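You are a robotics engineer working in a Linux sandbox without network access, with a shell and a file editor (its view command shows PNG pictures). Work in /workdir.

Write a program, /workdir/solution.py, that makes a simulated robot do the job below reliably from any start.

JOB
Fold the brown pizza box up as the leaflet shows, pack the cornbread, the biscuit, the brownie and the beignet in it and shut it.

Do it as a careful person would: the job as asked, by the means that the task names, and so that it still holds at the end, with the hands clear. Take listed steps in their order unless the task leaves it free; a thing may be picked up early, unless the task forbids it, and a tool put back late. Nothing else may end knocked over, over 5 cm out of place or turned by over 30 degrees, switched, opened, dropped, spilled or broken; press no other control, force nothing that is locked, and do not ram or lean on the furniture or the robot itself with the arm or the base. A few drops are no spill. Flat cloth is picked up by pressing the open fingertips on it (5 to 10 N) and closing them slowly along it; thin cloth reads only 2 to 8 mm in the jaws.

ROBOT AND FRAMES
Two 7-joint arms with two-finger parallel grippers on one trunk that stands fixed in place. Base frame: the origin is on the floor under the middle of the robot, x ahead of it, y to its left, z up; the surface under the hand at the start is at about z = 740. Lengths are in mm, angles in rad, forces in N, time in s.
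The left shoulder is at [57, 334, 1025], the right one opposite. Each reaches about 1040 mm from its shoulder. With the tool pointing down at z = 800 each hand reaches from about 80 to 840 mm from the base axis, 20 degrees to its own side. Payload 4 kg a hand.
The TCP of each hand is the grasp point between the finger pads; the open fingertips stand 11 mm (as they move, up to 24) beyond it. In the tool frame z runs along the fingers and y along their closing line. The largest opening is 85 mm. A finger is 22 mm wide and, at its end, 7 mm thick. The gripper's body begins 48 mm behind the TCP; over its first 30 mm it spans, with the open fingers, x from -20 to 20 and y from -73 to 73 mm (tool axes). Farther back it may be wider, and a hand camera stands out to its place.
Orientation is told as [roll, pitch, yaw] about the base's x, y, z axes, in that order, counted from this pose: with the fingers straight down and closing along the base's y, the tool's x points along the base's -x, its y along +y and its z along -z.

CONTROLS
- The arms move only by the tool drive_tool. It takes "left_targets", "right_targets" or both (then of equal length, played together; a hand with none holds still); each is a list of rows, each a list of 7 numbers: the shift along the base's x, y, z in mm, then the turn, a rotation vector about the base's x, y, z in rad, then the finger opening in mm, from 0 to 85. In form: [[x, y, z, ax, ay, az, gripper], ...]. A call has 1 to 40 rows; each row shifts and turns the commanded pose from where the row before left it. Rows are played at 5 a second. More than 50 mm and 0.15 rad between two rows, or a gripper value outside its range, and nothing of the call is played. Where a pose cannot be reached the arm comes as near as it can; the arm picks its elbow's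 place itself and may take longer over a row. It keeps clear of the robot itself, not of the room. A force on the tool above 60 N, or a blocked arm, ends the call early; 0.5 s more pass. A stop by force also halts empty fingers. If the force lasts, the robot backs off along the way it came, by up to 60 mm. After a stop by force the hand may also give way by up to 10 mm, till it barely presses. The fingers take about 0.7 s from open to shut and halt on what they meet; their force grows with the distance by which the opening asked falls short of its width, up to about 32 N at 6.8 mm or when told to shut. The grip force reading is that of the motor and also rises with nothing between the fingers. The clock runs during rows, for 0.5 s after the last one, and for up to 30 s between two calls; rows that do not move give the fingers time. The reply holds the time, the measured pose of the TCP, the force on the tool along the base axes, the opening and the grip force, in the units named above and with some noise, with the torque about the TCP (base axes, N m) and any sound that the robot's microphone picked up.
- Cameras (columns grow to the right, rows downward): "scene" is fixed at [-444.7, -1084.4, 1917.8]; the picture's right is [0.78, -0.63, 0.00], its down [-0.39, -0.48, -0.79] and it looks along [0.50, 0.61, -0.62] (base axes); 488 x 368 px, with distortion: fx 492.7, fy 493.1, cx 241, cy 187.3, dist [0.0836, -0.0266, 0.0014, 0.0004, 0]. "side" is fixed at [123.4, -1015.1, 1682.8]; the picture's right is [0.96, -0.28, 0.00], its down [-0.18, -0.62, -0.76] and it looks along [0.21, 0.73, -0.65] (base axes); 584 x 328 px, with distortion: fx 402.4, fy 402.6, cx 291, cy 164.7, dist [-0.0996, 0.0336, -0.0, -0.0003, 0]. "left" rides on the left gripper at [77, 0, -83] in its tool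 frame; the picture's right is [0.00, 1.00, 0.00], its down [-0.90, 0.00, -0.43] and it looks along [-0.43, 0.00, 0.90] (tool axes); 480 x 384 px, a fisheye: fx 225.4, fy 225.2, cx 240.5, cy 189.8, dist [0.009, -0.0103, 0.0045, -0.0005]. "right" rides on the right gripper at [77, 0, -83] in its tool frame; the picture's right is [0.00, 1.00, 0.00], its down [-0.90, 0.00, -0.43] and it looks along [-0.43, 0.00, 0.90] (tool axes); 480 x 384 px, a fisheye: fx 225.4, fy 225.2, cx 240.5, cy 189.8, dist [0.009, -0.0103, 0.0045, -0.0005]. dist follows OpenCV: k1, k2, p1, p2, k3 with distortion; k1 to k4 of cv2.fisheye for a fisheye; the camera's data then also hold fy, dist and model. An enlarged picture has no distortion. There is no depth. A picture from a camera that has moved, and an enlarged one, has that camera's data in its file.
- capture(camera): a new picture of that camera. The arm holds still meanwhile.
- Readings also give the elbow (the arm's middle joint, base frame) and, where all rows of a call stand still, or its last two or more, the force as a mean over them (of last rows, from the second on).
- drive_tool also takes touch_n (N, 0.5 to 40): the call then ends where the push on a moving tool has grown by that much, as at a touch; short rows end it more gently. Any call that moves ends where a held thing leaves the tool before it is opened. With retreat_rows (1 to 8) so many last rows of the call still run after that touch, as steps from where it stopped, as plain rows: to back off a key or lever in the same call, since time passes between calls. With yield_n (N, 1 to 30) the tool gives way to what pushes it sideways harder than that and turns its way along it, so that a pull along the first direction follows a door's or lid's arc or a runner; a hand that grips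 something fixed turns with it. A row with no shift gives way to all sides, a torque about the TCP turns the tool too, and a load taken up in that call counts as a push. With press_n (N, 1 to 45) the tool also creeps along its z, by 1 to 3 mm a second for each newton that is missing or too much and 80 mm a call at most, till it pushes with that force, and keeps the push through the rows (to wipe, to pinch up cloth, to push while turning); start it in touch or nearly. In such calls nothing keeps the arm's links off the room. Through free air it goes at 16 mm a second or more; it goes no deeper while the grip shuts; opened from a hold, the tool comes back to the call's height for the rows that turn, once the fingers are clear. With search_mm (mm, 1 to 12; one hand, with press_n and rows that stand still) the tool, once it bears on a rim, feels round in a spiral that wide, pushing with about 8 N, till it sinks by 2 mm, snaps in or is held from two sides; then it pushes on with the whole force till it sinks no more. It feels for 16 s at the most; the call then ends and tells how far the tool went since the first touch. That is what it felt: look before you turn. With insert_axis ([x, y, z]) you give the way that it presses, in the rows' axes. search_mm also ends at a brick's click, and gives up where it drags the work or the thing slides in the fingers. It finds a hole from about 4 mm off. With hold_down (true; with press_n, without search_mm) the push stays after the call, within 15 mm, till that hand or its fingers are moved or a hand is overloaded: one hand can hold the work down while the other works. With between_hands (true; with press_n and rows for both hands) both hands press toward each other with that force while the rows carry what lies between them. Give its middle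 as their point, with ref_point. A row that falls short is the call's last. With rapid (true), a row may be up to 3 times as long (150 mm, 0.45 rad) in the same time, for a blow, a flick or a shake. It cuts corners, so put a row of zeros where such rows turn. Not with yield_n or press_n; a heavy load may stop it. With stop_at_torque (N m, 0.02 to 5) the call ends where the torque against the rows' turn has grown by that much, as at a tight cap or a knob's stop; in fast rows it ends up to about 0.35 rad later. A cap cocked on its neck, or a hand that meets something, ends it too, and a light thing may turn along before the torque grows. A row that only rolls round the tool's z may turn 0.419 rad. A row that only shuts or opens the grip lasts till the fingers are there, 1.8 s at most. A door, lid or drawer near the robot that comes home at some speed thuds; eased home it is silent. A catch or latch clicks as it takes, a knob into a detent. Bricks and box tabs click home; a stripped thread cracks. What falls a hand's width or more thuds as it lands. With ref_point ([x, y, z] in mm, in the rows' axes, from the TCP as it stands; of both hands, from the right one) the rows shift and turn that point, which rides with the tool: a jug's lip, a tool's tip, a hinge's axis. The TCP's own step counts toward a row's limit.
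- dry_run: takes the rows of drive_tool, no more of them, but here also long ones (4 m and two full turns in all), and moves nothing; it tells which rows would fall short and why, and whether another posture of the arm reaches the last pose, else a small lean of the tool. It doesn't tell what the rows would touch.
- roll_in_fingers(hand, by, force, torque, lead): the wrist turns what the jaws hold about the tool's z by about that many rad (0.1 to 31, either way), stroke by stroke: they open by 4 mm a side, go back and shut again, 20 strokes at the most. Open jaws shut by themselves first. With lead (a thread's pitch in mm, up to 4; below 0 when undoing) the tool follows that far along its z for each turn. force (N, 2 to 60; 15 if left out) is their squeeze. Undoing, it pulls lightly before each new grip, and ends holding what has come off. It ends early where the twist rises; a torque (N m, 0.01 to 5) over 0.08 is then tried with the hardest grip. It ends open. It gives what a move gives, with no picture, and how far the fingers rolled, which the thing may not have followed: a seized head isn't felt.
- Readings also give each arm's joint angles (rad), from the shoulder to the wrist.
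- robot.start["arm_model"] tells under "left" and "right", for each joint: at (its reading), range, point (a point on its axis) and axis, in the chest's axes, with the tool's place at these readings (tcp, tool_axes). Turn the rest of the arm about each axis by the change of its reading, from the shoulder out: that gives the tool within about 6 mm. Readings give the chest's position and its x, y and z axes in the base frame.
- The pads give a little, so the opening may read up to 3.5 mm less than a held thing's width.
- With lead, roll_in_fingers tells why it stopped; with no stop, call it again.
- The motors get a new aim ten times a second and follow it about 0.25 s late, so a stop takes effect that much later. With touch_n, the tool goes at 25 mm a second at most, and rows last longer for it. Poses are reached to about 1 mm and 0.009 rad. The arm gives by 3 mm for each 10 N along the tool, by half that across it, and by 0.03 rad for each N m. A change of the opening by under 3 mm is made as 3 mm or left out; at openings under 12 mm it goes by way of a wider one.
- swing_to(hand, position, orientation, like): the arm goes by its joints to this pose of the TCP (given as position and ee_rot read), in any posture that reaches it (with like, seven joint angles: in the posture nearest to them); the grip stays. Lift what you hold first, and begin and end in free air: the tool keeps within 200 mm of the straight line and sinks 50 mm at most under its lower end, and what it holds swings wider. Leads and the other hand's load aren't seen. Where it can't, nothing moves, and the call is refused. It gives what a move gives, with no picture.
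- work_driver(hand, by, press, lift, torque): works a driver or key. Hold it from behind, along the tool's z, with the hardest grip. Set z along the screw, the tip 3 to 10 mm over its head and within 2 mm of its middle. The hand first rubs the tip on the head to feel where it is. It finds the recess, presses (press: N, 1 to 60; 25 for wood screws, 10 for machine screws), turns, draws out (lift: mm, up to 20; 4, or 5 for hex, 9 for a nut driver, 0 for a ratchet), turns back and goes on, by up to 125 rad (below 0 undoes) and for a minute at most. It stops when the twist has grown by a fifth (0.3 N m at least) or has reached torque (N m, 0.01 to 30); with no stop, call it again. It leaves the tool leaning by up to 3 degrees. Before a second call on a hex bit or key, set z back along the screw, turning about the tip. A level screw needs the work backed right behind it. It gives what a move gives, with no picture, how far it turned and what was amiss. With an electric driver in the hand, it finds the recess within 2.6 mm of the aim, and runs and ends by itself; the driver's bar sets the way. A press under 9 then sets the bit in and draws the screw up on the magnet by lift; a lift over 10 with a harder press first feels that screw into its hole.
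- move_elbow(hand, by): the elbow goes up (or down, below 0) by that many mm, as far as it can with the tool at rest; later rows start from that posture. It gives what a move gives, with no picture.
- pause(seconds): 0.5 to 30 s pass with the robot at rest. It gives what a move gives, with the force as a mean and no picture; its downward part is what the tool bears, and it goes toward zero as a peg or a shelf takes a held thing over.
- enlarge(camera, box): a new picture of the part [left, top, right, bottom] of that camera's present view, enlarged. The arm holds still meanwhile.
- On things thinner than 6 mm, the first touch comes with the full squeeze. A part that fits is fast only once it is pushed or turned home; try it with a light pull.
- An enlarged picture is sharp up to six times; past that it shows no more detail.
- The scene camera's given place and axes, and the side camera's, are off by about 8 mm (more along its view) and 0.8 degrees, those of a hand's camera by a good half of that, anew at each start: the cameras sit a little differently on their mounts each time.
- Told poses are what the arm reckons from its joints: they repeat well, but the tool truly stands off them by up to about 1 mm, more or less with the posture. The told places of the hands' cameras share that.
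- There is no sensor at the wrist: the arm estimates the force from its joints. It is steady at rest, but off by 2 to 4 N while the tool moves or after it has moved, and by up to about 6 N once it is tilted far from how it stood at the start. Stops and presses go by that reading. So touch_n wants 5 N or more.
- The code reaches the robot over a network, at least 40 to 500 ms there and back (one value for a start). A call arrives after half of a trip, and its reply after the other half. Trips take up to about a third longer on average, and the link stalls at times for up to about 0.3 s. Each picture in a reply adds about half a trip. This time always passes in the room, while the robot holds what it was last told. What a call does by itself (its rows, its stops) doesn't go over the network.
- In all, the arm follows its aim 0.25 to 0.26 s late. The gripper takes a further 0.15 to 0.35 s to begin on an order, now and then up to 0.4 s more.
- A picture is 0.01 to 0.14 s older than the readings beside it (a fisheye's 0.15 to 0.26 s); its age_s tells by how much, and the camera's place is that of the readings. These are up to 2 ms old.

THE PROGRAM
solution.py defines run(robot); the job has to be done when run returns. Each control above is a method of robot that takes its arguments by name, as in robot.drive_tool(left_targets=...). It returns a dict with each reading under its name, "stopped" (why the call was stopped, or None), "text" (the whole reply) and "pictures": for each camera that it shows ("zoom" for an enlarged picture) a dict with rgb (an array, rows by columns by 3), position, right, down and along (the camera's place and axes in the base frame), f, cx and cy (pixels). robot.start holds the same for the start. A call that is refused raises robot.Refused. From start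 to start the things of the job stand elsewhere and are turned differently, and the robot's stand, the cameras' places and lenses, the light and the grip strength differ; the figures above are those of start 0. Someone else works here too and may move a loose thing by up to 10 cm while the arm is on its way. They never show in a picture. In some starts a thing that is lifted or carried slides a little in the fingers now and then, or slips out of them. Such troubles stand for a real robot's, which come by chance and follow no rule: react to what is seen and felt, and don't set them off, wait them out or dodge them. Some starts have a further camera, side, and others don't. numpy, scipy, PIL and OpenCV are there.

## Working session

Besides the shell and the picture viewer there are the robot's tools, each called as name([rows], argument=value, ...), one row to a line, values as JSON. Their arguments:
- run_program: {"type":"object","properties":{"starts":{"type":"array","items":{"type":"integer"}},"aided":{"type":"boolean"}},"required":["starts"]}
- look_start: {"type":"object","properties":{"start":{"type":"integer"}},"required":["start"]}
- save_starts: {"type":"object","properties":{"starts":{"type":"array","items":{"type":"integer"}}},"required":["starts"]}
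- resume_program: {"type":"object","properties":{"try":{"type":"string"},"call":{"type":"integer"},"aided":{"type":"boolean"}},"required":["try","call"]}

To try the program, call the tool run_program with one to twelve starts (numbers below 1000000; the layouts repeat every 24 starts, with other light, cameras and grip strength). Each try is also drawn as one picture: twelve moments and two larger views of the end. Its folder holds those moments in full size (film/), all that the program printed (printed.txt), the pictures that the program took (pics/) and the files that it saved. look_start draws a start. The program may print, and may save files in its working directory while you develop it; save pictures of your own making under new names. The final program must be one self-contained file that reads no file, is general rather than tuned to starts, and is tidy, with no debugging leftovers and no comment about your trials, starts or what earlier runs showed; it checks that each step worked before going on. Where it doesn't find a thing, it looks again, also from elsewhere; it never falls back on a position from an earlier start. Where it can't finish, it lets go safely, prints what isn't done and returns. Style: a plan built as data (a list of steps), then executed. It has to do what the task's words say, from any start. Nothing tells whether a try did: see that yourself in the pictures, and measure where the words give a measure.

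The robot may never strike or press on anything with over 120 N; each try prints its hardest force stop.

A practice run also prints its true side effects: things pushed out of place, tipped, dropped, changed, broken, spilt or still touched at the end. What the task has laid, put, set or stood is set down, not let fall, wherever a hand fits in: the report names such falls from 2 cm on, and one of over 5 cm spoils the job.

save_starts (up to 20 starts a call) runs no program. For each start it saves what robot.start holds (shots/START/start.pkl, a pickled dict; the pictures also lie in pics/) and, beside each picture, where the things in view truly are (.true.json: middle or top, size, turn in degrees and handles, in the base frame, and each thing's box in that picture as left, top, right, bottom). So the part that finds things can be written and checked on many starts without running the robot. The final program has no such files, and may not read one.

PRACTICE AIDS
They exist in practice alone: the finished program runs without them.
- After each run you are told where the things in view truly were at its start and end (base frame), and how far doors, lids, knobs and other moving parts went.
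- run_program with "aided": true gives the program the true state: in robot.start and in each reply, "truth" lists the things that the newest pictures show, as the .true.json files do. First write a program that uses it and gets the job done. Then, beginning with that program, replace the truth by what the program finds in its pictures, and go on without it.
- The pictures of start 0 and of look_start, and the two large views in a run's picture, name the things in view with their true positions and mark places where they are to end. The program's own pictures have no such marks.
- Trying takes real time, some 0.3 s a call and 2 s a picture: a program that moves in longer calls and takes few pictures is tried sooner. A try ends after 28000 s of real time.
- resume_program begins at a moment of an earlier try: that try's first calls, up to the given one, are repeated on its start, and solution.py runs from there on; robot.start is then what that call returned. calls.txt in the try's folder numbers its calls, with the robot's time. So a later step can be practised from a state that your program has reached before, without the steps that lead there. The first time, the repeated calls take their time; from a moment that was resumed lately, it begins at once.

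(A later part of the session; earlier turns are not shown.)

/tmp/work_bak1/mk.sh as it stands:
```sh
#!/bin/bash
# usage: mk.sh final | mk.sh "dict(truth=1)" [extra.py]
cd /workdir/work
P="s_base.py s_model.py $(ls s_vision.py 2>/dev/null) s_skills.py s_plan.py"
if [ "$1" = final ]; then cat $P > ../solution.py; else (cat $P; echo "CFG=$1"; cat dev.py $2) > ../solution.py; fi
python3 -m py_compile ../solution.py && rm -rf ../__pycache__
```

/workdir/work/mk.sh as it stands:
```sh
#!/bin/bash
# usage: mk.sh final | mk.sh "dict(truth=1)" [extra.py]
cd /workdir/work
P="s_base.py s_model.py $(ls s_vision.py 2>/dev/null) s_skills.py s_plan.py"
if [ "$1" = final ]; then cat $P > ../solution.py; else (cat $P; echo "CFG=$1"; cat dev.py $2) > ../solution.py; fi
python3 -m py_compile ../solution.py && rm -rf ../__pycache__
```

```bash
cd /workdir/work; cat s_skills.py
```

```text
# ---------------------------------------------------------------- handling the card

def watch(job, unsure=()):
    """Raise both hands over the box and look at all of it."""
    arms, box = job.arms, job.box

    def above(hand, v, lean):
        return box.tip((0, v, 175), holder_axes(box, hand, (0, v, 175), lean))

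    arms.travel(**{hand: arms.raised(hand, 130) for hand in HANDS})
    for _ in range(3):
        lid_is_up = box.angles["back wall"] > 12
        arms.travel(left=above("left", 20 if job.locked else 45, 4),
                    right=box.tip((0, -330, 270), tool(180, 0, -15)) if lid_is_up else above("right", -200, 4))
        if job.look(unsure) < 30:
            return
    raise Trouble("the box does not stay in place")


def hover(job, stance):
    """Go to the poses that stance() gives and make sure that the box is still under them."""
    job.arms.travel(**stance())
    if job.look() > 12:
        raise Trouble("the box has been moved")


def drag(job, goal):
    """Slide the box toward a place with a fingertip near each of its ends."""
    arms, box = job.arms, job.box

    def pick(choices, deepest):
        return next((v for v in choices if 25 < box.world((0, v, 0))[0] - job.table_edge < deepest), choices[-1])

    spots = {"left": pick((30, -20) if box.angles["near front ear"] > 30 else (125, 60, 0), 250),
             "right": pick((-270, -230, -190), 320)}

    def route():
        stretch = max(np.linalg.norm(Frame(*goal).world((0, v, 0)) - box.world((0, v, 0))) for v in spots.values())
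        way = (goal - box.place) * min(stretch + 4, 130) / stretch
        return [Frame(*(box.place + way * t)) for t in np.linspace(0, 1, 7)]

    axes = {hand: Frame().reachable(hand, [frame.world((0, v, -TABLE)) for frame in route()],
                                    tool(WORK_YAW[hand], 0, 5 * SIDE[hand])) for hand, v in spots.items()}

    def fingers(frame, height):
        return {hand: frame.tip((0, v, height), frame.axes.T @ axes[hand]) for hand, v in spots.items()}

    hover(job, lambda: fingers(box, 110))
    arms.travel(25, **fingers(box, 17))
    shifts = {hand: [frame.world((0, v, 0)) - box.world((0, v, 0)) for frame in route()[1:]] for hand, v in spots.items()}
    ways = {hand: np.linalg.norm(shifts[hand][-1]) for hand in HANDS}
    arms.press({hand: 7 + 10 * ways[hand] / sum(ways.values()) for hand in HANDS})  # the pivot bears less
    arms.follow(8, **{hand: [arms.shifted(hand, shift) for shift in shifts[hand]] for hand in HANDS})
    box.place = route()[-1].place
    watch(job)


Station = namedtuple("Station", "inset clearance most_y least_x", defaults=[0])


def square_up(job, station):
    """Bring the box square to the table, `inset` in from its edge and clear of other things."""
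    goal = np.array([max(job.table_edge + station.inset, station.least_x),
                     min(job.free_until - station.clearance, station.most_y), 0])
    for _ in range(8):
        if np.all(np.abs(job.box.place - goal) < (8, 15, 3)):
            return
        drag(job, goal)
    raise Trouble("the box does not slide into place")


def holder_axes(box, hand, point, lean):
    return box.reachable(hand, [point], tool(WORK_YAW[hand], 0, lean * SIDE[hand]))


def hold_down(job, holder, spot, approach, lean=24, force=35):
    """Pin the card at a spot with one hand while the other comes down through approach(height)."""
    def hold(height):
        return job.box.tip((*spot, height), holder_axes(job.box, holder, (*spot, 0), lean))

    hover(job, lambda: {OTHER[holder]: approach(100), holder: hold(100)})
    job.arms.travel(25, **{OTHER[holder]: approach(12), holder: hold(18)})
    job.arms.press({holder: force})


def lift_edge(job, hand, finger, outward, length, angle):
    """Push a fingertip against a flat panel's edge and lift it by friction, so that it stays ajar.

    finger(out, height) is the pose with the fingertip this far out from the hinge."""
    arms, outward = job.arms, job.box.axes @ outward
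    arms.follow(3, **{OTHER[hand]: arms.shifted(OTHER[hand], 3.5 * outward)})
    for overlap in (13, 14, 15, 16):
        arms.follow(5, **{hand: finger(length + 7, -4.5)})
        idle = arms.force(hand)
        arms.follow(3, **{hand: finger(length - overlap, -4.5)})
        arms.follow(5, **{hand: [finger(length * cos(a) - overlap * cos(a / 2), (length - 0.3 * overlap) * sin(a))
                                 for a in range(0, angle + 1, 5)]})
        bears = (arms.force(hand) - idle) @ outward > 4
        arms.follow(12, **{hand: [finger(length + 10, length * sin(angle)), finger(length + 12, 9)]})
        if bears:
            return


AJAR = 20  # from this angle on a fingertip gets under a panel
Crease = namedtuple("Crease", "hand yaw hinge length holder peak hold lean late_lean")
CREASES = {
    "far wall": Crease("right", 90, (86.5, -10), 54.5, (-20, 10), 153, 8, 0, 18),
    "near wall": Crease("left", 270, (-86.5, 10), 54.5, (20, -10), 155, 8, 0, 18),
    "near wing": Crease("left", 270, (-82.4, -222), 45.6, (20, -245), 159, 8, 10, 18),
    "far wing": Crease("right", 90, (82.4, -250), 45.6, (-20, -230), 155, 8, 0, 18),
    "flap": Crease("right", 180, (0, -320), 45.5, (0, -215), 125, 0, 0, 0),
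}


def crease(job, name, attempt=0):
    """Fold a panel up from the table and overbend it, so that it springs back to upright."""
    arms, box, spec = job.arms, job.box, CREASES[name]
    hand, holder, length = spec.hand, OTHER[spec.hand], spec.length
    hinge, outward = np.array([*spec.hinge, 0]), np.array([*PANELS[name].outward, 0])
    upright = tool(spec.yaw)
    pad_back = (0, -7 * np.sign(upright[:, 1] @ outward), 0)

    def leaned(lean):
        return turn(np.cross(Z, outward), 2) @ tool(spec.yaw, 0, lean * SIDE[hand])

    least = next((lean for lean in range(spec.lean, 34, 2) if np.linalg.norm(
        box.to_wrist(hand, hinge + outward * length / 2, leaned(lean))) < FULL_STRETCH), 34)

    def finger(out, height, late=0):
        lean = least + late * max(spec.late_lean - least, 0)
        return box.tip(hinge + outward * out + Z * (height + 8.5 * sin(lean)), leaned(lean), 0, pad_back)

    def against(angle):
        radius, gap = length - 12, np.interp(angle, [90, 130], [7, 1.5])
        return finger(radius * cos(angle) + gap * sin(angle), radius * sin(angle) - gap * cos(angle),
                      np.interp(angle, [90, 120], [0.5, 1]))

    hold_down(job, holder, spec.holder, lambda height: finger(length + 8, height))
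    if box.angles[name] < AJAR:
        lift_edge(job, hand, finger, outward, length, 50)
    scale = length / 54.5
    arms.follow(6, **{hand: [finger(length + 11, 0), finger(length - 7, 0), finger(length - 11, 10 * scale),
                             finger(length - 17 * scale, 20 * scale), finger(25.5 * scale, 31 * scale, 0.2),
                             finger(13.5, length - 15.5, 0.4), against(90)]})
    peak = spec.peak + 4 * attempt * (box.angles[name] > 60)
    arms.follow(10, **{hand: [against(a) for a in np.linspace(95, peak, 7)]})
    if spec.hold:
        arms.wait(spec.hold)
    arms.follow(15, **{hand: [against(a) for a in np.linspace(peak, 90, 5)]
                       + [finger(length - 12, length - 10, 1), finger(length - 12, 100, 1)]})
    arms.travel(**{holder: arms.raised(holder, 100)})
    box.angles[name] = 0.56 * peak
    watch(job, [name])


EARS = {end: (f"far {end} ear", f"near {end} ear") for end in ("back", "front")}
EAR_FOLDED = 60


def fold_ears(job, end, attempt=0):
    """Sweep the two ears at one end of the side walls in over the floor."""
    arms, box = job.arms, job.box
    e = 1 if end == "front" else -1
    hand = "left" if end == "front" else "right"
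    holder = OTHER[hand]

    def finger(s, angle, height=22):
        axes = box.reachable(hand, [(125 * s, 135 * e, 22), (40 * s, 60 * e, 22)], tool(WORK_YAW[hand], 0, 8 * e))
        along, normal = np.array([-sin(angle), cos(angle)]), np.array([cos(angle), sin(angle)])
        thickness = max(np.abs(normal) @ (7, 11), np.abs(normal) @ (13.5, 7.5)) + CARD / 2
        u, v = np.array([86.5, 88.3]) + 45 * along + thickness * normal
        return box.tip((u * s, v * e, height), axes)

    def brace(s, height):
        """On the floor, with the knuckle where it keeps the wall from tipping in: there the ear would jam."""
        axes = holder_axes(box, holder, (53 * s, -44 * e, 0), 18)
        return box.tip((53 * s + 52 * axes[0, 2], -44 * e, height), axes)

    for s, name in zip((1, -1), EARS[end]):
        if box.angles[name] > EAR_FOLDED:
            continue
        hover(job, lambda: {hand: finger(s, -35, 110), holder: brace(s, 110)})
        arms.travel(25, **{hand: finger(s, -35), holder: brace(s, 18)})
        arms.press({holder: 28})
        arms.follow(10, **{hand: [finger(s, a) for a in range(-30, 146, 5)]})
        arms.wait(8)
        arms.follow(15, **{hand: [finger(s, a) for a in range(145, 54, -15)] + [finger(s, 55, 110)]})
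        arms.travel(**{holder: arms.raised(holder, 110)})
        box.angles[name] = 83
    watch(job, EARS[end])


FRONT = ("front wall", "wall top", "inner wall")
LOCKED = dict.fromkeys([*FRONT, "near wall", "far wall", "near front ear", "far front ear"], 90)


def astride(box, v, height, opening, lean=0):
    """The left hand with a finger on each side of the front wall, the outer fingertip at this place."""
    return box.tip((0, v, height), tool(180, 0, lean), opening, (0, -opening / 2, 0))


def sweep_front(job):
    """Lift the flat inner wall by its edge and sweep it up and over, until the front wall stands."""
    arms, box = job.arms, job.box

    def pusher(v, height, opening=0, lean=2):
        return box.tip((0, v, height), tool(180, 0, lean), opening, (0, opening / 2 + 7, 0))

    def swing(radius, angle, dv=0, dz=0, opening=0, lean=2):
        return pusher(91.5 + radius * cos(angle) + dv, radius * sin(angle) + dz, opening, lean)

    hold_down(job, "right", (0, -30), lambda height: pusher(214, height), lean=15)
    lift_edge(job, "left", lambda out, height: pusher(151.5 + out, height), Y, 55.5, 60)
    arms.follow(6, left=[pusher(208, 8), pusher(198, 18), swing(104, 26, 6, -17, 0, 6), swing(104, 35, 6, -19, 0, 12)])
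    arms.follow(8, left=[swing(104, a, 5, -22, 0, 12) for a in (45, 55, 62)])
    arms.follow(8, left=[swing(91, 70, 3, -4, 20, 12), swing(91, 85, 2, 0, 38, 12),
                         swing(91, 97, 0, 0, 38, 16), swing(91, 108, 0, 0, 38, 20)])
    arms.follow(6, left=[astride(box, 98, 62, 38, 20), astride(box, 94, 52, 38, 20), astride(box, 94, 42, 38, 20)])


def catch_front(job):
    """Stand a front wall that has sprung back up again, with the inner finger above its curl."""
    box = job.box
    hold_down(job, "right", (0, -30), lambda height: astride(box, 165, height + 16, 75, 55), lean=15)
    job.arms.follow(6, left=[astride(box, 94 + 43 * cos(a), 46 * sin(a), 75, 55) for a in (45, 60, 75, 90)]
                    + [astride(box, 94, 52, 50, 25), astride(box, 94, 42, 38, 20)])


def roll_front(job, attempt=0):
    """Raise the front wall, roll the inner wall over the ears and press its tabs home."""
    arms, box = job.arms, job.box
    press_spot = (-68, 84, 55)
    tilt = next((t for t in range(0, 24, 2) if np.linalg.norm(
        box.to_wrist("right", press_spot, tool(90, t - 12, -30))) > REACH[0]), 24)

    def presser(height):
        return box.tip((*press_spot[:2], height), tool(90, tilt - 12, -30), 0, (6, 0, 0))

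    is_creased = box.angles["front wall"] > 30
    if is_creased:
        catch_front(job)
    else:
        sweep_front(job)
    for height, opening, lean in ((32, 38, 12), (26, 36, 6), (22, 30, 0), (19, 22, 0), (17, 14, 0)):
        arms.follow(6, 1, left=astride(box, 94, height, opening, lean))
        if height == 26 and not is_creased and arms.force("left")[2] < 8:
            raise Trouble("the wall has slipped off the finger")
    arms.set_opening("left", 5)
    arms.follow(2, left=box.tip((0, 88, 8), tool(180, tilt), 5))
    arms.travel(right=arms.raised("right", 70))
    arms.follow(right=presser(88))
    arms.travel(15, right=presser(76))
    arms.press({"right": 40})
    arms.wait(8)
    for _ in range(2):
        if arms.clicks < 2:
            arms.follow(1, left=arms.shifted("left", -7 * Z), right=arms.shifted("right", -3 * Z))
            arms.wait(8)
    arms.travel(right=[presser(88), box.tip((0, -30, 130), holder_axes(box, "right", (0, -30, 0), 15))])
    arms.let_go("left", 45 if arms.clicks >= 2 else 80)
    box.angles.update(LOCKED)
    watch(job, FRONT)
    job.locked = arms.clicks >= 2 and all(abs(box.angles[name] - 90) < 20 for name in FRONT)
    if job.locked:
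        box.angles.update(LOCKED)


def lift_flap(job):
    """Set the flat flap ajar, just enough to take hold of it."""
    def finger(out, height):
        return job.box.tip((0, -320 - out, height), tool(180, 0, -2), 0, (0, -7, 0))

    hold_down(job, "left", (0, -215), lambda height: finger(54, height))
    lift_edge(job, "right", finger, -Y, 45.5, 60)
    job.box.angles["flap"] = 30
    watch(job, ["flap"])


def raise_back(job, seconds, attempt=0):
    """Swing the lid up by its flap and hold the back wall against the ears for a while."""
    arms, box = job.arms, job.box
    if box.angles["flap"] < AJAR + 4 * attempt:
        lift_flap(job)
    start, flap = box.angles["back wall"], box.angles["flap"]
    if flap < AJAR:
        raise Trouble("the flap does not stay ajar")
    bend, depth = max(45 - flap, 0), np.interp(flap, [30, 50], [26, 16])  # to keep the hand off the table

    def grip(angle, opening, out=0):
        lean = min(flap + bend - 90 + angle, 25)
        slant, radius = lean - bend * (opening > 0), 228.5 + 3 * min(angle / 20, 1)
        return box.tip((0, -91.5 - radius * cos(angle) + (depth + out) * sin(slant),
                        1.5 + radius * sin(angle) + (depth + out) * cos(slant)), tool(180, 0, lean), opening)

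    hold_down(job, "left", (0, 20), lambda height: grip(start, 30, 35 + height / 2), force=28)
    arms.follow(8, right=grip(start, 30))
    arms.follow(still=4, right=grip(start, 0))
    arms.follow(20, right=[grip(a, 0) for a in np.linspace(start + 5, 96, 19)])
    arms.wait(seconds)
    arms.follow(20, right=[grip(a, 0) for a in np.linspace(91, 52, 9)])
    arms.follow(still=3, right=grip(52, 30))
    arms.adopt("right")
    arms.travel(right=grip(52, 30, 60), left=arms.raised("left", 100))
    box.angles.update({"back wall": 33, "flap": min(flap, 56)})
    watch(job, ["back wall"])


def lay_lid_back(job, attempt=0):
    """Press the lid, which has sprung most of the way back, down on the table to fold its edges there."""
    arms, box = job.arms, job.box
    start = box.angles["back wall"]

    def finger(angle, gap):
        return box.tip((0, -91.5 - 150 * cos(angle) + gap * sin(angle), 150 * sin(angle) + gap * cos(angle)),
                       tool(180, 0, -5))

    hold_down(job, "left", (0, 20), lambda height: finger(start, height + 25), force=28)
    arms.follow(12, right=[finger(a, 5) for a in np.linspace(start, 0, 8)] + [finger(0, 0)])
    arms.wait(8)
    arms.follow(12, right=[finger(a, 5) for a in (0, 10, 20)])
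    box.angles["back wall"] = 5
    watch(job, ["back wall"])


LID = ("back wall", "lid", "flap", "near wing", "far wing")


def shut_lid(job, attempt=0):
    """Bring the lid over with one open hand while the other tucks the flap in."""
    arms, box = job.arms, job.box

    def closer(angle, radius, opening, lean, out=0):
        """The front finger on the lid, which has swung this far; the other behind the back wall."""
        along, outside = np.array([-cos(angle), sin(angle)]), np.array([-sin(angle), -cos(angle)])
        root = np.array([-91.5, 1.5]) + 55 * (along if angle <= 90 else np.array([0, 1]))
        face = np.clip(-4 * outside @ (cos(lean), -sin(lean)), -1, 1)
        return box.tip((0, *(root + radius * along + (1.5 + out) * outside)), tool(180, 0, lean), opening,
                       (0, -(opening / 2 + 3.5 + 3.5 * face), 0))

    def rising(angle):
        return closer(angle, 135 - 0.9 * (angle - 50), max(angle - 60, 0), -60 + 0.55 * (angle - 50))

    def falling(angle):
        return closer(angle, np.interp(angle, [90, 150, 186], [99, 76, 74]), np.interp(angle, [90, 130], [30, 85]),
                      np.interp(angle, [90, 140], [-38, -30]))

    def tucker(v, height, lean):
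        return box.tip((0, v, height), tool(270, 0, lean), 0, (-11, 0, 0))

    def hold(height):
        return box.tip((0, 80, height), tool(270, 0, 38))

    hover(job, lambda: dict(left=hold(120), right=box.tip((0, -330, 260), tool(180, 0, -20))))
    arms.travel(left=hold(78), right=box.tip((0, -300, 110), tool(180, 0, -58)))
    arms.press({"left": 26}, right=closer(50, 135, 0, -60, 25))
    arms.follow(15, right=[rising(a) for a in range(50, 91, 5)])
    arms.follow(12, right=[falling(a) for a in range(95, 141, 5)])
    arms.travel(20, left=[hold(74), tucker(130, 72, 38), tucker(130, 78, 0)])
    arms.follow(8, right=[falling(a) for a in range(145, 161, 5)])
    arms.follow(6, left=[tucker(112, 78, 0), tucker(100, 70, 4), tucker(88, 64, 10), tucker(77, 63, 15)])
    arms.follow(3, right=[falling(168), falling(175)])
    arms.travel(15, left=[tucker(100, 66, 15), tucker(130, 100, 15)])
    arms.follow(3, right=falling(183))
    arms.wait(8)
    arms.travel(8, right=[arms.shifted("right", box.axes @ (0, -6, 10)), arms.shifted("right", box.axes @ (0, -20, 90))])
    box.angles.update({"back wall": 89, "lid": 92, "flap": 88})
    watch(job, LID[1:])


# ---------------------------------------------------------------- handling the food

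# Heights of the fingertips above the ground that a pastry lies on, and above the table.
GRIP_HEIGHT, RELEASE_HEIGHT, CARRY_HEIGHT = 7, 14, 82
LEAST_GRIP = 1.1  # N
Grip = namedtuple("Grip", "heading lean width")


def seek(job, name):
    """Look down where a pastry was last seen, and then along the table."""
    last = [job.foods[name].place[:2]] if name in job.foods else []
    sweep = [(job.table_edge + 140, job.box.place[1] + v) for v in (420, 280, 140, 0)]
    for x, y in last + sweep:
        point = (x, y - 30, 190)
        job.arms.travel(left=Frame().tip(point, Frame().reachable("left", [point], tool(260))))
        if name in job.look_at_food():
            return job.foods[name]
    raise Trouble(f"the {name} is not in sight")


def jaw_axes(heading, lean):
    """The left hand's axes, leaned toward its camera so that the pads stay upright."""
    return turn(Z, heading - 270) @ tool(270, 0, lean)


def misses(job, food, grip):
    """How often a grip on these faces of a pastry has been too slack."""
    return sum(food.is_rounded or abs(wrap(grip.heading - heading, 180)) < 40 for heading in job.slack_grips[food.name])


def choose_grip(job, food):
    """The grip that reaches both a pastry and its spot, on fresh faces and with room for the fingers."""
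    box, here = job.box, Frame(*food.place[:2])
    others = [other for other in job.foods.values() if other is not food]
    faces = range(0, 360, 15 if 2 * food.kind.corner >= food.kind.size[0] else 90)
    grips = [Grip((food.place[2] + face) % 360, lean, food.kind.size[1 - face // 90 % 2])
             for face in faces for lean in range(0, 25, 2)]

    def cost(grip):
        axes, level_axes = jaw_axes(grip.heading, grip.lean), jaw_axes(grip.heading, 0)
        strain = sum(here.beyond_reach("left", (0, 0, z), axes)
                     + box.beyond_reach("left", (*food.kind.spot, z), jaw_axes(270, grip.lean)) for z in (20, 90))
        fingers = here.world(np.array([(x, y * (grip.width / 2 + 14), 0) for x in (-11, 0, 11) for y in (-1, 1)]) @ level_axes.T)
        room = min([other.distance(fingers).min() for other in others] + [3])
        if food.rest == CARD:
            room = min(room, 80 - np.abs(box.local(fingers)[:, :2]).max())
        camera_depth = here.world(axes @ (110, 0, -100))[0] - job.table_edge
        return (2 * strain + 10 * (3 - room) + grip.lean + abs(grip.heading - 245) / 8
                + max(camera_depth - LEAFLET_INSET, 0) + 25 * misses(job, food, grip))

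    return min((grip for grip in grips if 113 < grip.heading < 297), key=cost)


INNER_RIM = stack([ring(mirrored([(78, -84), (78, 76)]))], [0])


def is_packed(job, name):
    """Whether a pastry was last seen lying on the box's floor, clear of where the lid tucks in."""
    food = job.foods.get(name)
    return food is not None and food.rest == CARD and food.distance(job.box.world(INNER_RIM)).min() > 0


def is_on_spot(job, name):
    return is_packed(job, name) and np.abs(job.box.local(job.foods[name].origin)[:2] - FOODS[name].spot).max() < 15


def grasp(job, food, grip, over):
    """Take a pastry lightly, raise it a little and tell the opening. over(height, opening) is the pose.

    Shutting jaws may bite for a moment, so they are set first and slid down over a rounded pastry."""
    arms = job.arms
    opening = grip.width - food.kind.squeeze - 1.0 * misses(job, food, grip)
    low = food.rest + (RELEASE_HEIGHT if food.rest == CARD else GRIP_HEIGHT)
    if food.is_rounded:
        arms.set_opening("left", opening)
        arms.follow(2, touch=7, left=over(food.rest + food.kind.size[2] - 5, opening))
        arms.follow(2, touch=20, left=over(low, opening))
    else:
        arms.follow(2, touch=7, left=over(low, arms.aim["left"].opening))
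        arms.follow(still=10, left=over(low, opening))
    arms.follow(2, left=over(low + 6, opening))
    forces = []
    for _ in range(4):
        arms.wait(0.5)
        forces.append(arms.reply["left_grasp_force"])
    if np.mean(forces) < LEAST_GRIP:
        job.slack_grips[food.name].append(grip.heading)
        raise Trouble(f"the fingers do not feel the {food.name}")
    return opening


def in_hand(job, name):
    """Whether a pastry's top shows between the left hand's fingers."""
    view, pose = job.views(["left"])[0], job.arms.measured("left")
    x, y, z = pose.position + pose.axes[:, 2] * tip_length(pose.opening)
    patch = level(x + np.arange(-12, 13, 3), y + np.arange(-12, 13, 3), z - TABLE - GRIP_HEIGHT + FOODS[name].size[2])
    return seen_mean(view.at(view.likeness(name), patch).ravel()) > -0.2


def still_there(job, name, tolerance, may_hide=False):
    """A pastry as it is seen now. It has to be about where it was, across and along the closing line."""
    food = spot_food(job.views(["left"])[0], name, job.box, job.table_edge)
    if food is None and not may_hide:
        raise Trouble(f"the {name} is no longer in sight")
    if food and np.any(np.abs((food.origin - job.foods[name].origin) @ job.arms.aim["left"].axes[:, :2]) > tolerance):
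        raise Trouble(f"the {name} has been moved")
    return food


def pack(job, name, attempt=0):
    """Lift a pastry with a light grip and set it down on its spot in the box."""
    arms, box = job.arms, job.box
    food = seek(job, name)

    def jaws(frame, point, heading, opening):
        return frame.tip(point, jaw_axes(heading, grip.lean), grip.width)._replace(opening=opening)

    def over(height, opening):
        return jaws(Frame(*food.place[:2]), (0, 0, height), grip.heading, opening)

    def inside(height, opening, v=food.kind.spot[1]):
        return jaws(box, (food.kind.spot[0], v, height), 270, opening)

    def carry(pose):
        arms.travel(20, left=pose)
        if not in_hand(job, name):
            raise Trouble(f"the {name} is not in the hand")

    def set_down(pose, rest):
        carry(pose(CARRY_HEIGHT, opening))
        arms.follow(4, touch=7, left=pose(rest + RELEASE_HEIGHT + 8, opening))
        arms.follow(4, left=pose(rest + RELEASE_HEIGHT, opening))
        arms.let_go("left", grip.width + 6)
        arms.travel(20, left=pose(110, grip.width + 6))

    grip = choose_grip(job, food)
    arms.travel(left=over(135, grip.width + 12))
    food = job.foods[name] = still_there(job, name, 12)
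    grip = choose_grip(job, food)
    arms.travel(25, left=over(100, grip.width + 12))
    arms.travel(25, left=over(food.rest + food.kind.size[2] + 10, grip.width + 12))
    still_there(job, name, (20, 5), may_hide=attempt > 0)  # in the hand's shadow
    opening = grasp(job, food, grip, over)
    del job.foods[name]
    try:
        carry(over(CARRY_HEIGHT, opening))
        carry(inside(CARRY_HEIGHT, opening, 140))
        job.look(hands=["right"])
        set_down(inside, CARD)
    except MISHAPS:
        if in_hand(job, name):
            arms.travel(15, left=arms.raised("left", CARRY_HEIGHT))
            set_down(over, food.rest)
        raise
    watch(job)
    job.look_at_food()


def repack(job, attempt=0):
    """Look into the box once more and put back whatever does not lie in it."""
    job.foods.clear()
    watch(job)
    job.look_at_food()
    for name in FOODS:
        if not is_packed(job, name):
            pack(job, name)
```

```bash
cd /workdir/work; cat s_base.py s_model.py
```

```text
"""Fold a pizza box from its flat blank, pack four pastries in it and shut the lid.

Lengths are in mm and angles in degrees. The box frame has its origin on the table under
the middle of the box's floor: u runs across the box, away from the robot, v runs along it
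toward the front wall, and z is up.
"""
import re
from collections import namedtuple

import cv2
import numpy as np
from scipy.spatial.transform import Rotation

TABLE = 740.0
X, Y, Z = np.eye(3)
HANDS = ("left", "right")
OTHER = {"left": "right", "right": "left"}
SIDE = {"left": 1, "right": -1}
WORK_YAW = {"left": 270, "right": 90}  # closing along u, cameras facing away from each other
SHOULDER = {"left": np.array([60, 330, 1025.0]), "right": np.array([60, -330, 1025.0])}
WRIST_TO_TIP = 334
REACH = (290, 695)  # of the wrist from the shoulder
FULL_STRETCH = 712
MOST_GIVE = 27  # an arm held back further than this counts as blocked
FINGERS_DOWN = np.diag([-1.0, 1.0, -1.0])

Pose = namedtuple("Pose", "position axes opening")


class Trouble(Exception):
    """A step cannot go on as planned."""


MISHAPS = (Trouble, ValueError, cv2.error)  # the last two come of pictures that show too little


# ---------------------------------------------------------------- geometry

def sin(angle):
    return np.sin(np.radians(angle))


def cos(angle):
    return np.cos(np.radians(angle))


def wrap(angle, period=360):
    return (angle + period / 2) % period - period / 2


def turn(axis, angle):
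    return Rotation.from_rotvec(np.radians(angle) * np.asarray(axis, float)).as_matrix()


def tool(yaw, lean_u=0, lean_v=0):
    """Tool axes: fingers down, turned by yaw, the wrist leaning toward +u and +v."""
    return turn(Y, lean_u) @ turn(X, -lean_v) @ turn(Z, yaw) @ FINGERS_DOWN


def tip_length(opening):
    """How far the fingertips stand beyond the TCP."""
    return np.sqrt(57.1 ** 2 - (opening / 2 - 4.9) ** 2) - 32.5


class Frame:
    """A place and a heading on the table."""

    def __init__(self, x=0.0, y=0.0, yaw=0.0):
        self.place = np.array([x, y, yaw], float)

    @property
    def axes(self):
        return turn(Z, self.place[2])

    @property
    def origin(self):
        return np.array([self.place[0], self.place[1], TABLE])

    def world(self, points):
        return self.origin + np.asarray(points, float) @ self.axes.T

    def local(self, points):
        return (np.asarray(points, float) - self.origin) @ self.axes

    def tip(self, point, axes, opening=0, offset=(0, 0, 0)):
        """The pose that puts the middle of the fingertips, plus a tool offset, at a point."""
        axes = self.axes @ axes
        lever = np.array([0, 0, tip_length(opening)]) + offset
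        return Pose(self.world(point) - axes @ lever, axes, opening)

    def to_wrist(self, hand, point, axes):
        return self.world(np.asarray(point, float) - axes[:, 2] * WRIST_TO_TIP) - SHOULDER[hand]

    def beyond_reach(self, hand, point, axes):
        span = np.linalg.norm(self.to_wrist(hand, point, axes))
        return max(span - REACH[1], REACH[0] - span, 0)

    def reachable(self, hand, points, axes):
        """These tool axes, leaned no more than the arm needs to reach all the points."""
        for _ in range(40):
            spans = sorted((self.to_wrist(hand, p, axes) for p in points), key=np.linalg.norm)
            if np.linalg.norm(spans[-1]) > REACH[1]:
                toward = -spans[-1]
            elif np.linalg.norm(spans[0]) < REACH[0]:
                toward = spans[0]
            else:
                break
            axis = np.cross(Z, toward @ self.axes)
            axes = turn(axis / np.linalg.norm(axis), 1) @ axes
        return axes


# ---------------------------------------------------------------- arms

class Arms:
    """Drives both hands through absolute poses and keeps the commanded ones."""

    def __init__(self, robot):
        self.robot = robot
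        self.reply = robot.start
        self.clicks = 0
        self.aim = {hand: self.measured(hand) for hand in HANDS}

    def measured(self, hand):
        axes = Rotation.from_euler("xyz", self.reply[hand + "_ee_rot"]).as_matrix() @ FINGERS_DOWN
        opening = float(np.clip(self.reply[hand + "_gripper_width"], 0, 85))
        return Pose(np.array(self.reply[hand + "_position"], float), axes, opening)

    def force(self, hand):
        return np.array(self.reply[hand + "_ft_force"], float)

    def adopt(self, hand):
        """Count further moves from where the hand really is."""
        self.aim[hand] = self.measured(hand)._replace(opening=self.aim[hand].opening)

    def shifted(self, hand, shift):
        return self.aim[hand]._replace(position=self.aim[hand].position + shift)

    def raised(self, hand, height):
        """The hand's pose moved straight up until its fingertips are this high."""
        aim = self.aim[hand]
        tip = aim.position + aim.axes[:, 2] * tip_length(aim.opening)
        return self.shifted(hand, Z * max(TABLE + height - tip[2], 0))

    def follow(self, step=40, still=0, touch=None, **paths):
        """Play a pose or a list of poses for each hand, at most `step` mm in a row."""
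        paths = {hand: [path] if isinstance(path, Pose) else path for hand, path in paths.items()}
        rows, legs = {hand: [] for hand in paths}, []
        for leg, poses in enumerate(zip(*paths.values())):
            moves = [(pose.position - self.aim[hand].position,
                      Rotation.from_matrix(pose.axes @ self.aim[hand].axes.T).as_rotvec())
                     for hand, pose in zip(paths, poses)]
            count = max(int(max(np.linalg.norm(shift) / step, np.linalg.norm(spin) / 0.14)) + 1
                        for shift, spin in moves)
            legs += [leg] * count
            for hand, pose, move in zip(paths, poses, moves):
                rows[hand] += [[*(np.concatenate(move) / count).tolist(), float(pose.opening)]] * count
                self.aim[hand] = pose
        for hand in paths:
            rows[hand] += [[0, 0, 0, 0, 0, 0, float(self.aim[hand].opening)]] * still
        for first in range(0, len(legs) + still, 40):
            targets = {hand + "_targets": rows[hand][first:first + 40] for hand in paths}
            self.note(self.robot.drive_tool(**targets, **({"touch_n": touch} if touch else {})))
            if self.reply["stopped"]:
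                whole = {hand: paths.get(hand, [self.aim[hand]] * (leg + 1)) for hand in HANDS}
                for hand in HANDS:
                    self.adopt(hand)
                slip = re.search(r"row (\d+).*left the tool", self.reply["stopped"])
                if not slip:
                    raise Trouble(self.reply["stopped"])
                # Card that brushes past the jaws is told as a slip too: go on, the next look will tell.
                leg = legs[min(first + int(slip[1]), len(legs)) - 1]
                return self.follow(step, still, touch, **{hand: path[leg:] for hand, path in whole.items()})
        for hand in paths:
            if hand + " hand out of reach" in self.reply["text"]:
                self.adopt(hand)

    def travel(self, step=40, **paths):
        """Move through free air and make sure of arriving."""
        goals = {hand: path if isinstance(path, Pose) else path[-1] for hand, path in paths.items()}
        for way in (paths, goals, goals):
            self.follow(step, 1, **way)
            for hand in goals:
                self.adopt(hand)
            if all(np.linalg.norm(self.aim[hand].position - goal.position) < 5 for hand, goal in goals.items()):
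                return
        raise Trouble("a hand cannot reach its place")

    def press(self, forces, **others):
        """From 15 mm above a surface, push straight down on it with each hand's force."""
        idle = {hand: self.force(hand) for hand in forces}

        def lowered(hand, depth, relief=0):
            inward = (SHOULDER[hand] - self.aim[hand].position) * (1, 1, 0)
            span = np.linalg.norm(inward)
            sag = np.interp(span, [350, 800], [0, 0.3])  # a stretched arm gives outward as it gives upward
            return self.shifted(hand, depth * (sag * inward / span - Z) + relief)

        self.follow(4, **{hand: self.shifted(hand, -17 * Z) for hand in forces}, **others)
        for _ in range(4):
            moves = {}
            for hand, force in forces.items():
                push = self.force(hand) - idle[hand]
                give = self.measured(hand).position[2] - self.aim[hand].position[2]
                depth = np.clip((force - push[2]) / np.clip(push[2] / max(give, 2), 1.1, 3), -10, min(MOST_GIVE - give, 12))
                if abs(push[2] - force) > 1.5 + 0.07 * force and abs(depth) > 0.5:
                    moves[hand] = lowered(hand, depth, push * (0.2, 0.2, 0))
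            if moves:
                self.follow(4, **moves)

    def set_opening(self, hand, opening):
        self.follow(still=3, **{hand: self.aim[hand]._replace(opening=opening)})

    def let_go(self, hand, opening):
        self.set_opening(hand, opening)
        self.adopt(hand)

    def unwind(self, hand, yaw):
        """Turn a hand that points down to this yaw, the way round that frees its last joint."""
        aim = self.aim[hand]
        now = np.degrees(np.arctan2(-aim.axes[0, 1], aim.axes[1, 1]))
        joint = np.degrees(self.reply[hand + "_joint angles"][6])
        by = min(wrap(yaw - now) + np.array([-360, 0, 360]), key=lambda d: abs(joint - SIDE[hand] * d))
        self.travel(**{hand: [Pose(aim.position, tool(now + by * k / 3), 0) for k in (1, 2, 3)]})

    def untwist(self, hand):
        """Swing an arm whose shoulder faces backward into the usual posture, high above the table."""
        if abs(self.reply[hand + "_joint angles"][0]) > 1.6:
            self.travel(**{hand: Frame().tip((370, 300 * SIDE[hand], 340), self.aim[hand].axes)})
            self.note(self.robot.swing_to(
                hand=hand, position=list(self.reply[hand + "_position"]),
                orientation=list(self.reply[hand + "_ee_rot"]), like=[0, 0.2, 0, 1.6, 0, 1.3, 0]))
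            self.adopt(hand)

    def wait(self, seconds):
        self.note(self.robot.pause(seconds=seconds))

    def note(self, reply):
        self.reply = reply
        self.clicks += sum(line.count("click") for line in reply["text"].splitlines() if line.startswith("heard"))


# ---------------------------------------------------------------- the box

CARD = 3.0
# A panel hinges on its parent along a line through `hinge`, square to `outward`.
# All are given as they lie in the flat blank.
Panel = namedtuple("Panel", "parent hinge outward outline")


def mirrored(half):
    return half + [(-u, v) for u, v in reversed(half)]


def blank():
    panels = {
        "floor": Panel(None, None, None, mirrored([(86.5, -91.5), (86.5, 91.5)])),
        "front wall": Panel("floor", (0, 91.5), (0, 1), mirrored([(85, 91.5), (85, 146.7)])),
        "wall top": Panel("front wall", (0, 146.7), (0, 1), mirrored([(85, 146.7), (85, 153.5)])),
        "inner wall": Panel("wall top", (0, 153.5), (0, 1), mirrored(
            [(84, 153.5), (81, 207), (63, 207), (62, 210), (32, 210), (31, 207)])),
        "back wall": Panel("floor", (0, -91.5), (0, -1), mirrored([(85, -146.5), (85, -91.5)])),
        "lid": Panel("back wall", (0, -146.5), (0, -1), mirrored([(82.4, -320), (82.4, -146.5)])),
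        "flap": Panel("lid", (0, -320), (0, -1), mirrored([(65.8, -367.3), (78, -320)])),
    }
    wing = [(82.4, -150), (90.7, -152), (104, -164.3), (119, -184.4), (129.4, -205), (129.4, -295.4), (82.4, -314)]
    ear = [(88, 88.3), (140, 88.3), (140, 128), (129.7, 148.6), (88, 148.6)]
    for side, s in (("near", -1), ("far", 1)):
        panels[side + " wall"] = Panel("floor", (86.5 * s, 0), (s, 0), [
            (86.5 * s, -88.3), (141.8 * s, -88.3), (141.8 * s, 88.3), (86.5 * s, 88.3)])
        panels[side + " wing"] = Panel("lid", (82.4 * s, 0), (s, 0), [(u * s, v) for u, v in wing])
        for end, e in (("back", -1), ("front", 1)):
            panels[f"{side} {end} ear"] = Panel(side + " wall", (0, 88.3 * e), (0, e),
                                                [(u * s, v * e) for u, v in ear])
    return panels


PANELS = blank()


class Box(Frame):
    """Where the box lies and how far each of its panels is folded."""

    def __init__(self, x=0.0, y=0.0, yaw=0.0):
        super().__init__(x, y, yaw)
        self.angles = {name: 0.0 for name, panel in PANELS.items() if panel.parent}

    @property
    def state(self):
        return np.array([*self.place, *self.angles.values()])

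    @state.setter
    def state(self, state):
        self.place = np.array(state[:3])
        self.angles = dict(zip(self.angles, state[3:]))

    def bends(self):
        """For each panel, the turn and shift from the flat blank to the base frame."""
        bends = {"floor": (self.axes, self.origin)}
        for name, angle in self.angles.items():
            panel = PANELS[name]
            axes, shift = bends[panel.parent]
            bend = turn((panel.outward[1], -panel.outward[0], 0), angle)
            hinge = np.array([*panel.hinge, CARD / 2])
            bends[name] = (axes @ bend, shift + axes @ (hinge - bend @ hinge))
        return bends


# ---------------------------------------------------------------- the food

BOARD = 10.0
# `corner` is a radius, `top` the top face's share of the width, `squeeze` how far the jaws
# shut beyond the width, and `spot` the place in the box.
Kind = namedtuple("Kind", "size corner top tone squeeze spot")
FOODS = {
    "cornbread": Kind((48, 48, 28), 2, 1, (0.37, 0.08, 0.02), 1.5, (36, -38)),
    "biscuit": Kind((53, 53, 31), 26.5, 0.88, (0.27, 0.03, 0.03), 2.4, (-36, -38)),
    "brownie": Kind((50, 46, 24), 2, 1, (0.25, -0.13, -0.05), 3.8, (36, 35)),
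    "beignet": Kind((54, 54, 29), 15, 0.75, (0.07, 0.01, 0.045), 2.1, (-36, 35)),
}


class Food(Frame):
    """Where a pastry lies, and how high above the table it rests."""

    def __init__(self, name, x, y):
        super().__init__(x, y)
        self.name, self.kind, self.rest = name, FOODS[name], 0.0
        self.is_rounded = self.kind.top < 1

    def distance(self, points):
        """How far points are from its outline, seen from above."""
        beyond = np.abs(self.local(points)[..., :2]) - np.array(self.kind.size[:2]) / 2 + self.kind.corner
        return np.linalg.norm(np.maximum(beyond, 0), axis=-1) + np.minimum(beyond.max(-1), 0) - self.kind.corner
```

```bash
cd /workdir/work; ./mk.sh "dict()"; python3 smoke.py
```

```text
The box is folded, packed and shut.
373 calls
```

run_program(starts=[110,111,112,113,114,115,116,117,118,119,120,121], aided=true)

```text
start 110: the program ran to its end; ended at 989 s after 538 calls; force stops 0; side effects: none; picture: runs/062_start110/film.png
truly, at the start (base frame, mm): brown pizza box middle [450.0, -93.0, 741.0], turned -154.0 degrees; cornbread middle [399.0, 171.0, 764.0], turned 90.0 degrees; brown pizza box inside top [451.0, -94.0, 743.0], turned -154.0 degrees; biscuit middle [405.0, 256.0, 765.0], turned 86.0 degrees; brownie middle [314.0, 177.0, 762.0], turned 83.0 degrees; beignet middle [321.0, 262.0, 764.0], turned 93.0 degrees; box leaflet middle [581.0, 333.0, 873.0], turned -94.0 degrees; blue serving board middle [360.0, 217.0, 745.0], turned 86.0 degrees; brown pizza box right side middle [348.0, -143.0, 741.0], turned to -0.0 degrees (shut 90.0, open 0.0); brown pizza box back wall middle [503.0, -200.0, 741.0], turned to -0.0 degrees (shut 90.0, open 0.0); brown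 pizza box left side middle [553.0, -43.0, 741.0], turned to 0.0 degrees (shut 90.0, open 0.0); brown pizza box front wall middle [398.0, 14.0, 741.0], turned to -0.0 degrees (shut 90.0, open 0.0); brown pizza box wall top middle [384.0, 42.0, 741.0], turned to -0.0 degrees (shut 90.0, open 0.0); brown pizza box right back ear middle [399.0, -249.0, 741.0], turned to 0.0 degrees (shut 90.0, open 0.0); brown pizza box left back ear middle [604.0, -148.0, 741.0], turned to 0.0 degrees (shut 90.0, open 0.0); brown pizza box right front ear middle [296.0, -37.0, 742.0], turned to -0.0 degrees (shut 90.0, open 0.0)
truly, at the end (base frame, mm): brown pizza box middle [419.0, 36.0, 741.0], turned 179.0 degrees; cornbread middle [458.0, -8.0, 757.0], turned 89.0 degrees; brown pizza box inside top [419.0, 34.0, 743.0], turned 179.0 degrees; biscuit middle [385.0, -10.0, 758.0], turned 114.0 degrees; brownie middle [458.0, 66.0, 755.0], turned 90.0 degrees; beignet middle [386.0, 56.0, 757.0], turned 179.0 degrees; brown pizza box lid flap middle [415.0, -203.0, 935.0], turned to 47.4 degrees (shut 90.0, open 0.0); brown pizza box wall top middle [420.0, 124.0, 797.0], turned to 87.3 degrees (shut 90.0, open 0.0); brown pizza box inner wall middle [420.0, 120.0, 770.0], turned to 91.9 degrees (shut 90.0, open 0.0); brown pizza box front wall middle [420.0, 127.0, 769.0], turned to 89.5 degrees (shut 90.0, open 0.0); brown pizza box left side middle [506.0, 34.0, 769.0], turned to 89.1 degrees (shut 90.0, open 0.0); brown pizza box right side middle [332.0, 37.0, 769.0], turned to 89.1 degrees (shut 90.0, open 0.0); brown pizza box left front ear middle [478.0, 123.0, 769.0], turned to 89.6 degrees (shut 90.0, open 0.0); brown pizza box right front ear middle [363.0, 125.0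, 769.0], turned to 89.6 degrees (shut 90.0, open 0.0); brown pizza box left back ear middle [475.0, -56.0, 769.0], turned to 85.2 degrees (shut 90.0, open 0.0); brown pizza box right back ear middle [360.0, -54.0, 769.0], turned to 85.2 degrees (shut 90.0, open 0.0)
truly, parts that move: brown pizza box right side turns from 90 (shut) to 0 (open) degrees: -0 at the start, -0 to 143.4 on the way, 89.1 at the end; brown pizza box back wall turns from 90 (shut) to 0 (open) degrees: -0 at the start, -0.7 to 90.5 on the way, 39.7 at the end; brown pizza box left side turns from 90 (shut) to 0 (open) degrees: 0 at the start, 0 to 142.3 on the way, 89.1 at the end; brown pizza box front wall turns from 90 (shut) to 0 (open) degrees: -0 at the start, -0.1 to 91.7 on the way, 89.5 at the end; brown pizza box wall top turns from 90 (shut) to 0 (open) degrees: -0 at the start, -0 to 94 on the way, 87.3 at the end; brown pizza box right back ear turns from 90 (shut) to 0 (open) degrees: 0 at the start, -19.7 to 135.6 on the way, 85.2 at the end; brown pizza box left back ear turns from 90 (shut) to 0 (open) degrees: 0 at the start, -16.7 to 135.9 on the way, 85.2 at the end; brown pizza box right front ear turns from 90 (shut) to 0 (open) degrees: -0 at the start, -19.7 to 136.8 on the way, 89.6 at the end
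pack the biscuit: the fingers do not feel the biscuit
pack the beignet: the beignet is not in the hand
The box is folded, packed and shut.

start 111: the program ran to its end; ended at 829 s after 504 calls; force stops 0; side effects: none; picture: runs/062_start111/film.png
truly, at the start (base frame, mm): brown pizza box middle [353.0, -335.0, 741.0], turned -175.0 degrees; cornbread middle [350.0, 34.0, 764.0], turned 79.0 degrees; brown pizza box inside top [353.0, -336.0, 743.0], turned -175.0 degrees; biscuit middle [373.0, 116.0, 765.0], turned 75.0 degrees; brownie middle [268.0, 57.0, 762.0], turned 72.0 degrees; beignet middle [291.0, 138.0, 764.0], turned 82.0 degrees; box leaflet middle [539.0, 135.0, 873.0], turned -90.0 degrees; brown pizza box left side middle [467.0, -325.0, 741.0], turned to -0.0 degrees (shut 90.0, open 0.0); brown pizza box left front ear middle [457.0, -208.0, 741.0], turned to -0.0 degrees (shut 90.0, open 0.0); brown pizza box left back ear middle [477.0, -442.0, 741.0], turned to 0.0 degrees (shut 90.0, open 0.0); blue serving board middle [321.0, 86.0, 745.0], turned 75.0 degrees; brown pizza box front wall middle [343.0, -216.0, 741.0], turned to -0.0 degrees (shut 90.0, open 0.0); brown pizza box wall top middle [341.0, -185.0, 741.0], turned to -0.0 degrees (shut 90.0, open 0.0); brown pizza box back wall middle [363.0, -453.0, 741.0], turned to -0.0 degrees (shut 90.0, open 0.0); brown pizza box inner wall middle [338.0, -155.0, 741.0], turned to -0.0 degrees (shut 90.0, open 0.0); brown pizza box left lid wing middle [476.0, -562.0, 741.0], turned to 0.0 degrees (shut 90.0, open 0.0)
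truly, at the end (base frame, mm): brown pizza box middle [374.0, -191.0, 741.0], turned 178.0 degrees; cornbread middle [411.0, -231.0, 757.0], turned 89.0 degrees; brown pizza box inside top [374.0, -193.0, 743.0], turned 178.0 degrees; brownie middle [412.0, -156.0, 755.0], turned 89.0 degrees; beignet middle [341.0, -156.0, 757.0], turned 89.0 degrees; brown pizza box lid middle [374.0, -198.0, 794.0], turned to 93.9 degrees (shut 90.0, open 0.0); brown pizza box wall top middle [376.0, -103.0, 797.0], turned to 82.0 degrees (shut 90.0, open 0.0); brown pizza box inner wall middle [376.0, -107.0, 770.0], turned to 97.2 degrees (shut 90.0, open 0.0); brown pizza box lid flap middle [376.0, -111.0, 768.0], turned to 85.9 degrees (shut 90.0, open 0.0); brown pizza box front wall middle [376.0, -100.0, 769.0], turned to 89.5 degrees (shut 90.0, open 0.0); brown pizza box right lid wing middle [291.0, -193.0, 772.0], turned to 88.8 degrees (shut 90.0, open 0.0); brown pizza box left lid wing middle [456.0, -198.0, 772.0], turned to 88.3 degrees (shut 90.0, open 0.0); brown pizza box right side middle [287.0, -189.0, 769.0], turned to 89.6 degrees (shut 90.0, open 0.0); brown pizza box left side middle [460.0, -194.0, 769.0], turned to 89.6 degrees (shut 90.0, open 0.0); brown pizza box right front ear middle [319.0, -101.0, 769.0], turned to 89.6 degrees (shut 90.0, open 0.0); brown pizza box left front ear middle [434.0, -105.0, 769.0], turned to 89.6 degrees (shut 90.0, open 0.0)
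truly, parts that move: brown pizza box left side turns from 90 (shut) to 0 (open) degrees: -0 at the start, -0 to 143.8 on the way, 89.6 at the end; brown pizza box left front ear turns from 90 (shut) to 0 (open) degrees: -0 at the start, -20.8 to 137.5 on the way, 89.6 at the end; brown pizza box left back ear turns from 90 (shut) to 0 (open) degrees: 0 at the start, -20.7 to 137.7 on the way, 89.5 at the end; brown pizza box front wall turns from 90 (shut) to 0 (open) degrees: -0 at the start, -0.1 to 91.5 on the way, 89.5 at the end; brown pizza box wall top turns from 90 (shut) to 0 (open) degrees: -0 at the start, -0.1 to 94.5 on the way, 82 at the end; brown pizza box back wall turns from 90 (shut) to 0 (open) degrees: -0 at the start, -0.8 to 90.4 on the way, 87.8 at the end; brown pizza box inner wall turns from 90 (shut) to 0 (open) degrees: -0 at the start, -0 to 122.2 on the way, 97.2 at the end; brown pizza box left lid wing turns from 90 (shut) to 0 (open) degrees: 0 at the start, 0 to 149.2 on the way, 88.3 at the end
The box is folded, packed and shut.

start 112: the program ran to its end; ended at 892 s after 506 calls; force stops 0; side effects: none; picture: runs/062_start112/film.png
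truly, at the start (base frame, mm): brown pizza box middle [403.0, -256.0, 741.0], turned 174.0 degrees; cornbread middle [378.0, 295.0, 764.0], turned -175.0 degrees; brown pizza box inside top [403.0, -257.0, 743.0], turned 174.0 degrees; biscuit middle [293.0, 294.0, 765.0], turned -179.0 degrees; brownie middle [379.0, 210.0, 762.0], turned 178.0 degrees; beignet middle [294.0, 209.0, 764.0], turned -172.0 degrees; box leaflet middle [539.0, 235.0, 873.0], turned -90.0 degrees; door lever middle [672.0, 661.0, 1021.0], turned to -0.0 degrees (shut 0.0, open 40.0); brown pizza box wall top middle [420.0, -106.0, 741.0], turned to -0.0 degrees (shut 90.0, open 0.0); brown pizza box inner wall middle [423.0, -76.0, 741.0], turned to -0.0 degrees (shut 90.0, open 0.0); brown pizza box front wall middle [417.0, -137.0, 741.0], turned to -0.0 degrees (shut 90.0, open 0.0); brown pizza box left front ear middle [530.0, -152.0, 741.0], turned to -0.0 degrees (shut 90.0, open 0.0); brown pizza box right front ear middle [303.0, -126.0, 741.0], turned to -0.0 degrees (shut 90.0, open 0.0); brown pizza box left side middle [516.0, -268.0, 741.0], turned to -0.0 degrees (shut 90.0, open 0.0); blue serving board middle [336.0, 252.0, 745.0], turned -179.0 degrees; brown pizza box right side middle [290.0, -243.0, 741.0], turned to -0.0 degrees (shut 90.0, open 0.0)
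truly, at the end (base frame, mm): brown pizza box middle [374.0, -90.0, 741.0], turned 179.0 degrees; cornbread middle [412.0, -129.0, 757.0], turned 179.0 degrees; biscuit middle [340.0, -128.0, 758.0], turned -104.0 degrees; brownie middle [412.0, -54.0, 755.0], turned -180.0 degrees; beignet middle [342.0, -55.0, 757.0], turned -90.0 degrees; brown pizza box lid middle [374.0, -97.0, 794.0], turned to 93.1 degrees (shut 90.0, open 0.0); brown pizza box wall top middle [376.0, -2.0, 797.0], turned to 84.8 degrees (shut 90.0, open 0.0); brown pizza box inner wall middle [376.0, -6.0, 770.0], turned to 94.4 degrees (shut 90.0, open 0.0); brown pizza box lid flap middle [376.0, -10.0, 768.0], turned to 86.9 degrees (shut 90.0, open 0.0); brown pizza box front wall middle [376.0, 1.0, 769.0], turned to 89.5 degrees (shut 90.0, open 0.0); brown pizza box left lid wing middle [456.0, -96.0, 772.0], turned to 88.7 degrees (shut 90.0, open 0.0); brown pizza box right lid wing middle [292.0, -92.0, 772.0], turned to 89.3 degrees (shut 90.0, open 0.0); brown pizza box left side middle [461.0, -92.0, 769.0], turned to 89.5 degrees (shut 90.0, open 0.0); brown pizza box left front ear middle [433.0, -3.0, 769.0], turned to 89.6 degrees (shut 90.0, open 0.0); brown pizza box right side middle [287.0, -89.0, 769.0], turned to 89.5 degrees (shut 90.0, open 0.0); brown pizza box back wall middle [372.0, -183.0, 769.0], turned to 88.7 degrees (shut 90.0, open 0.0)
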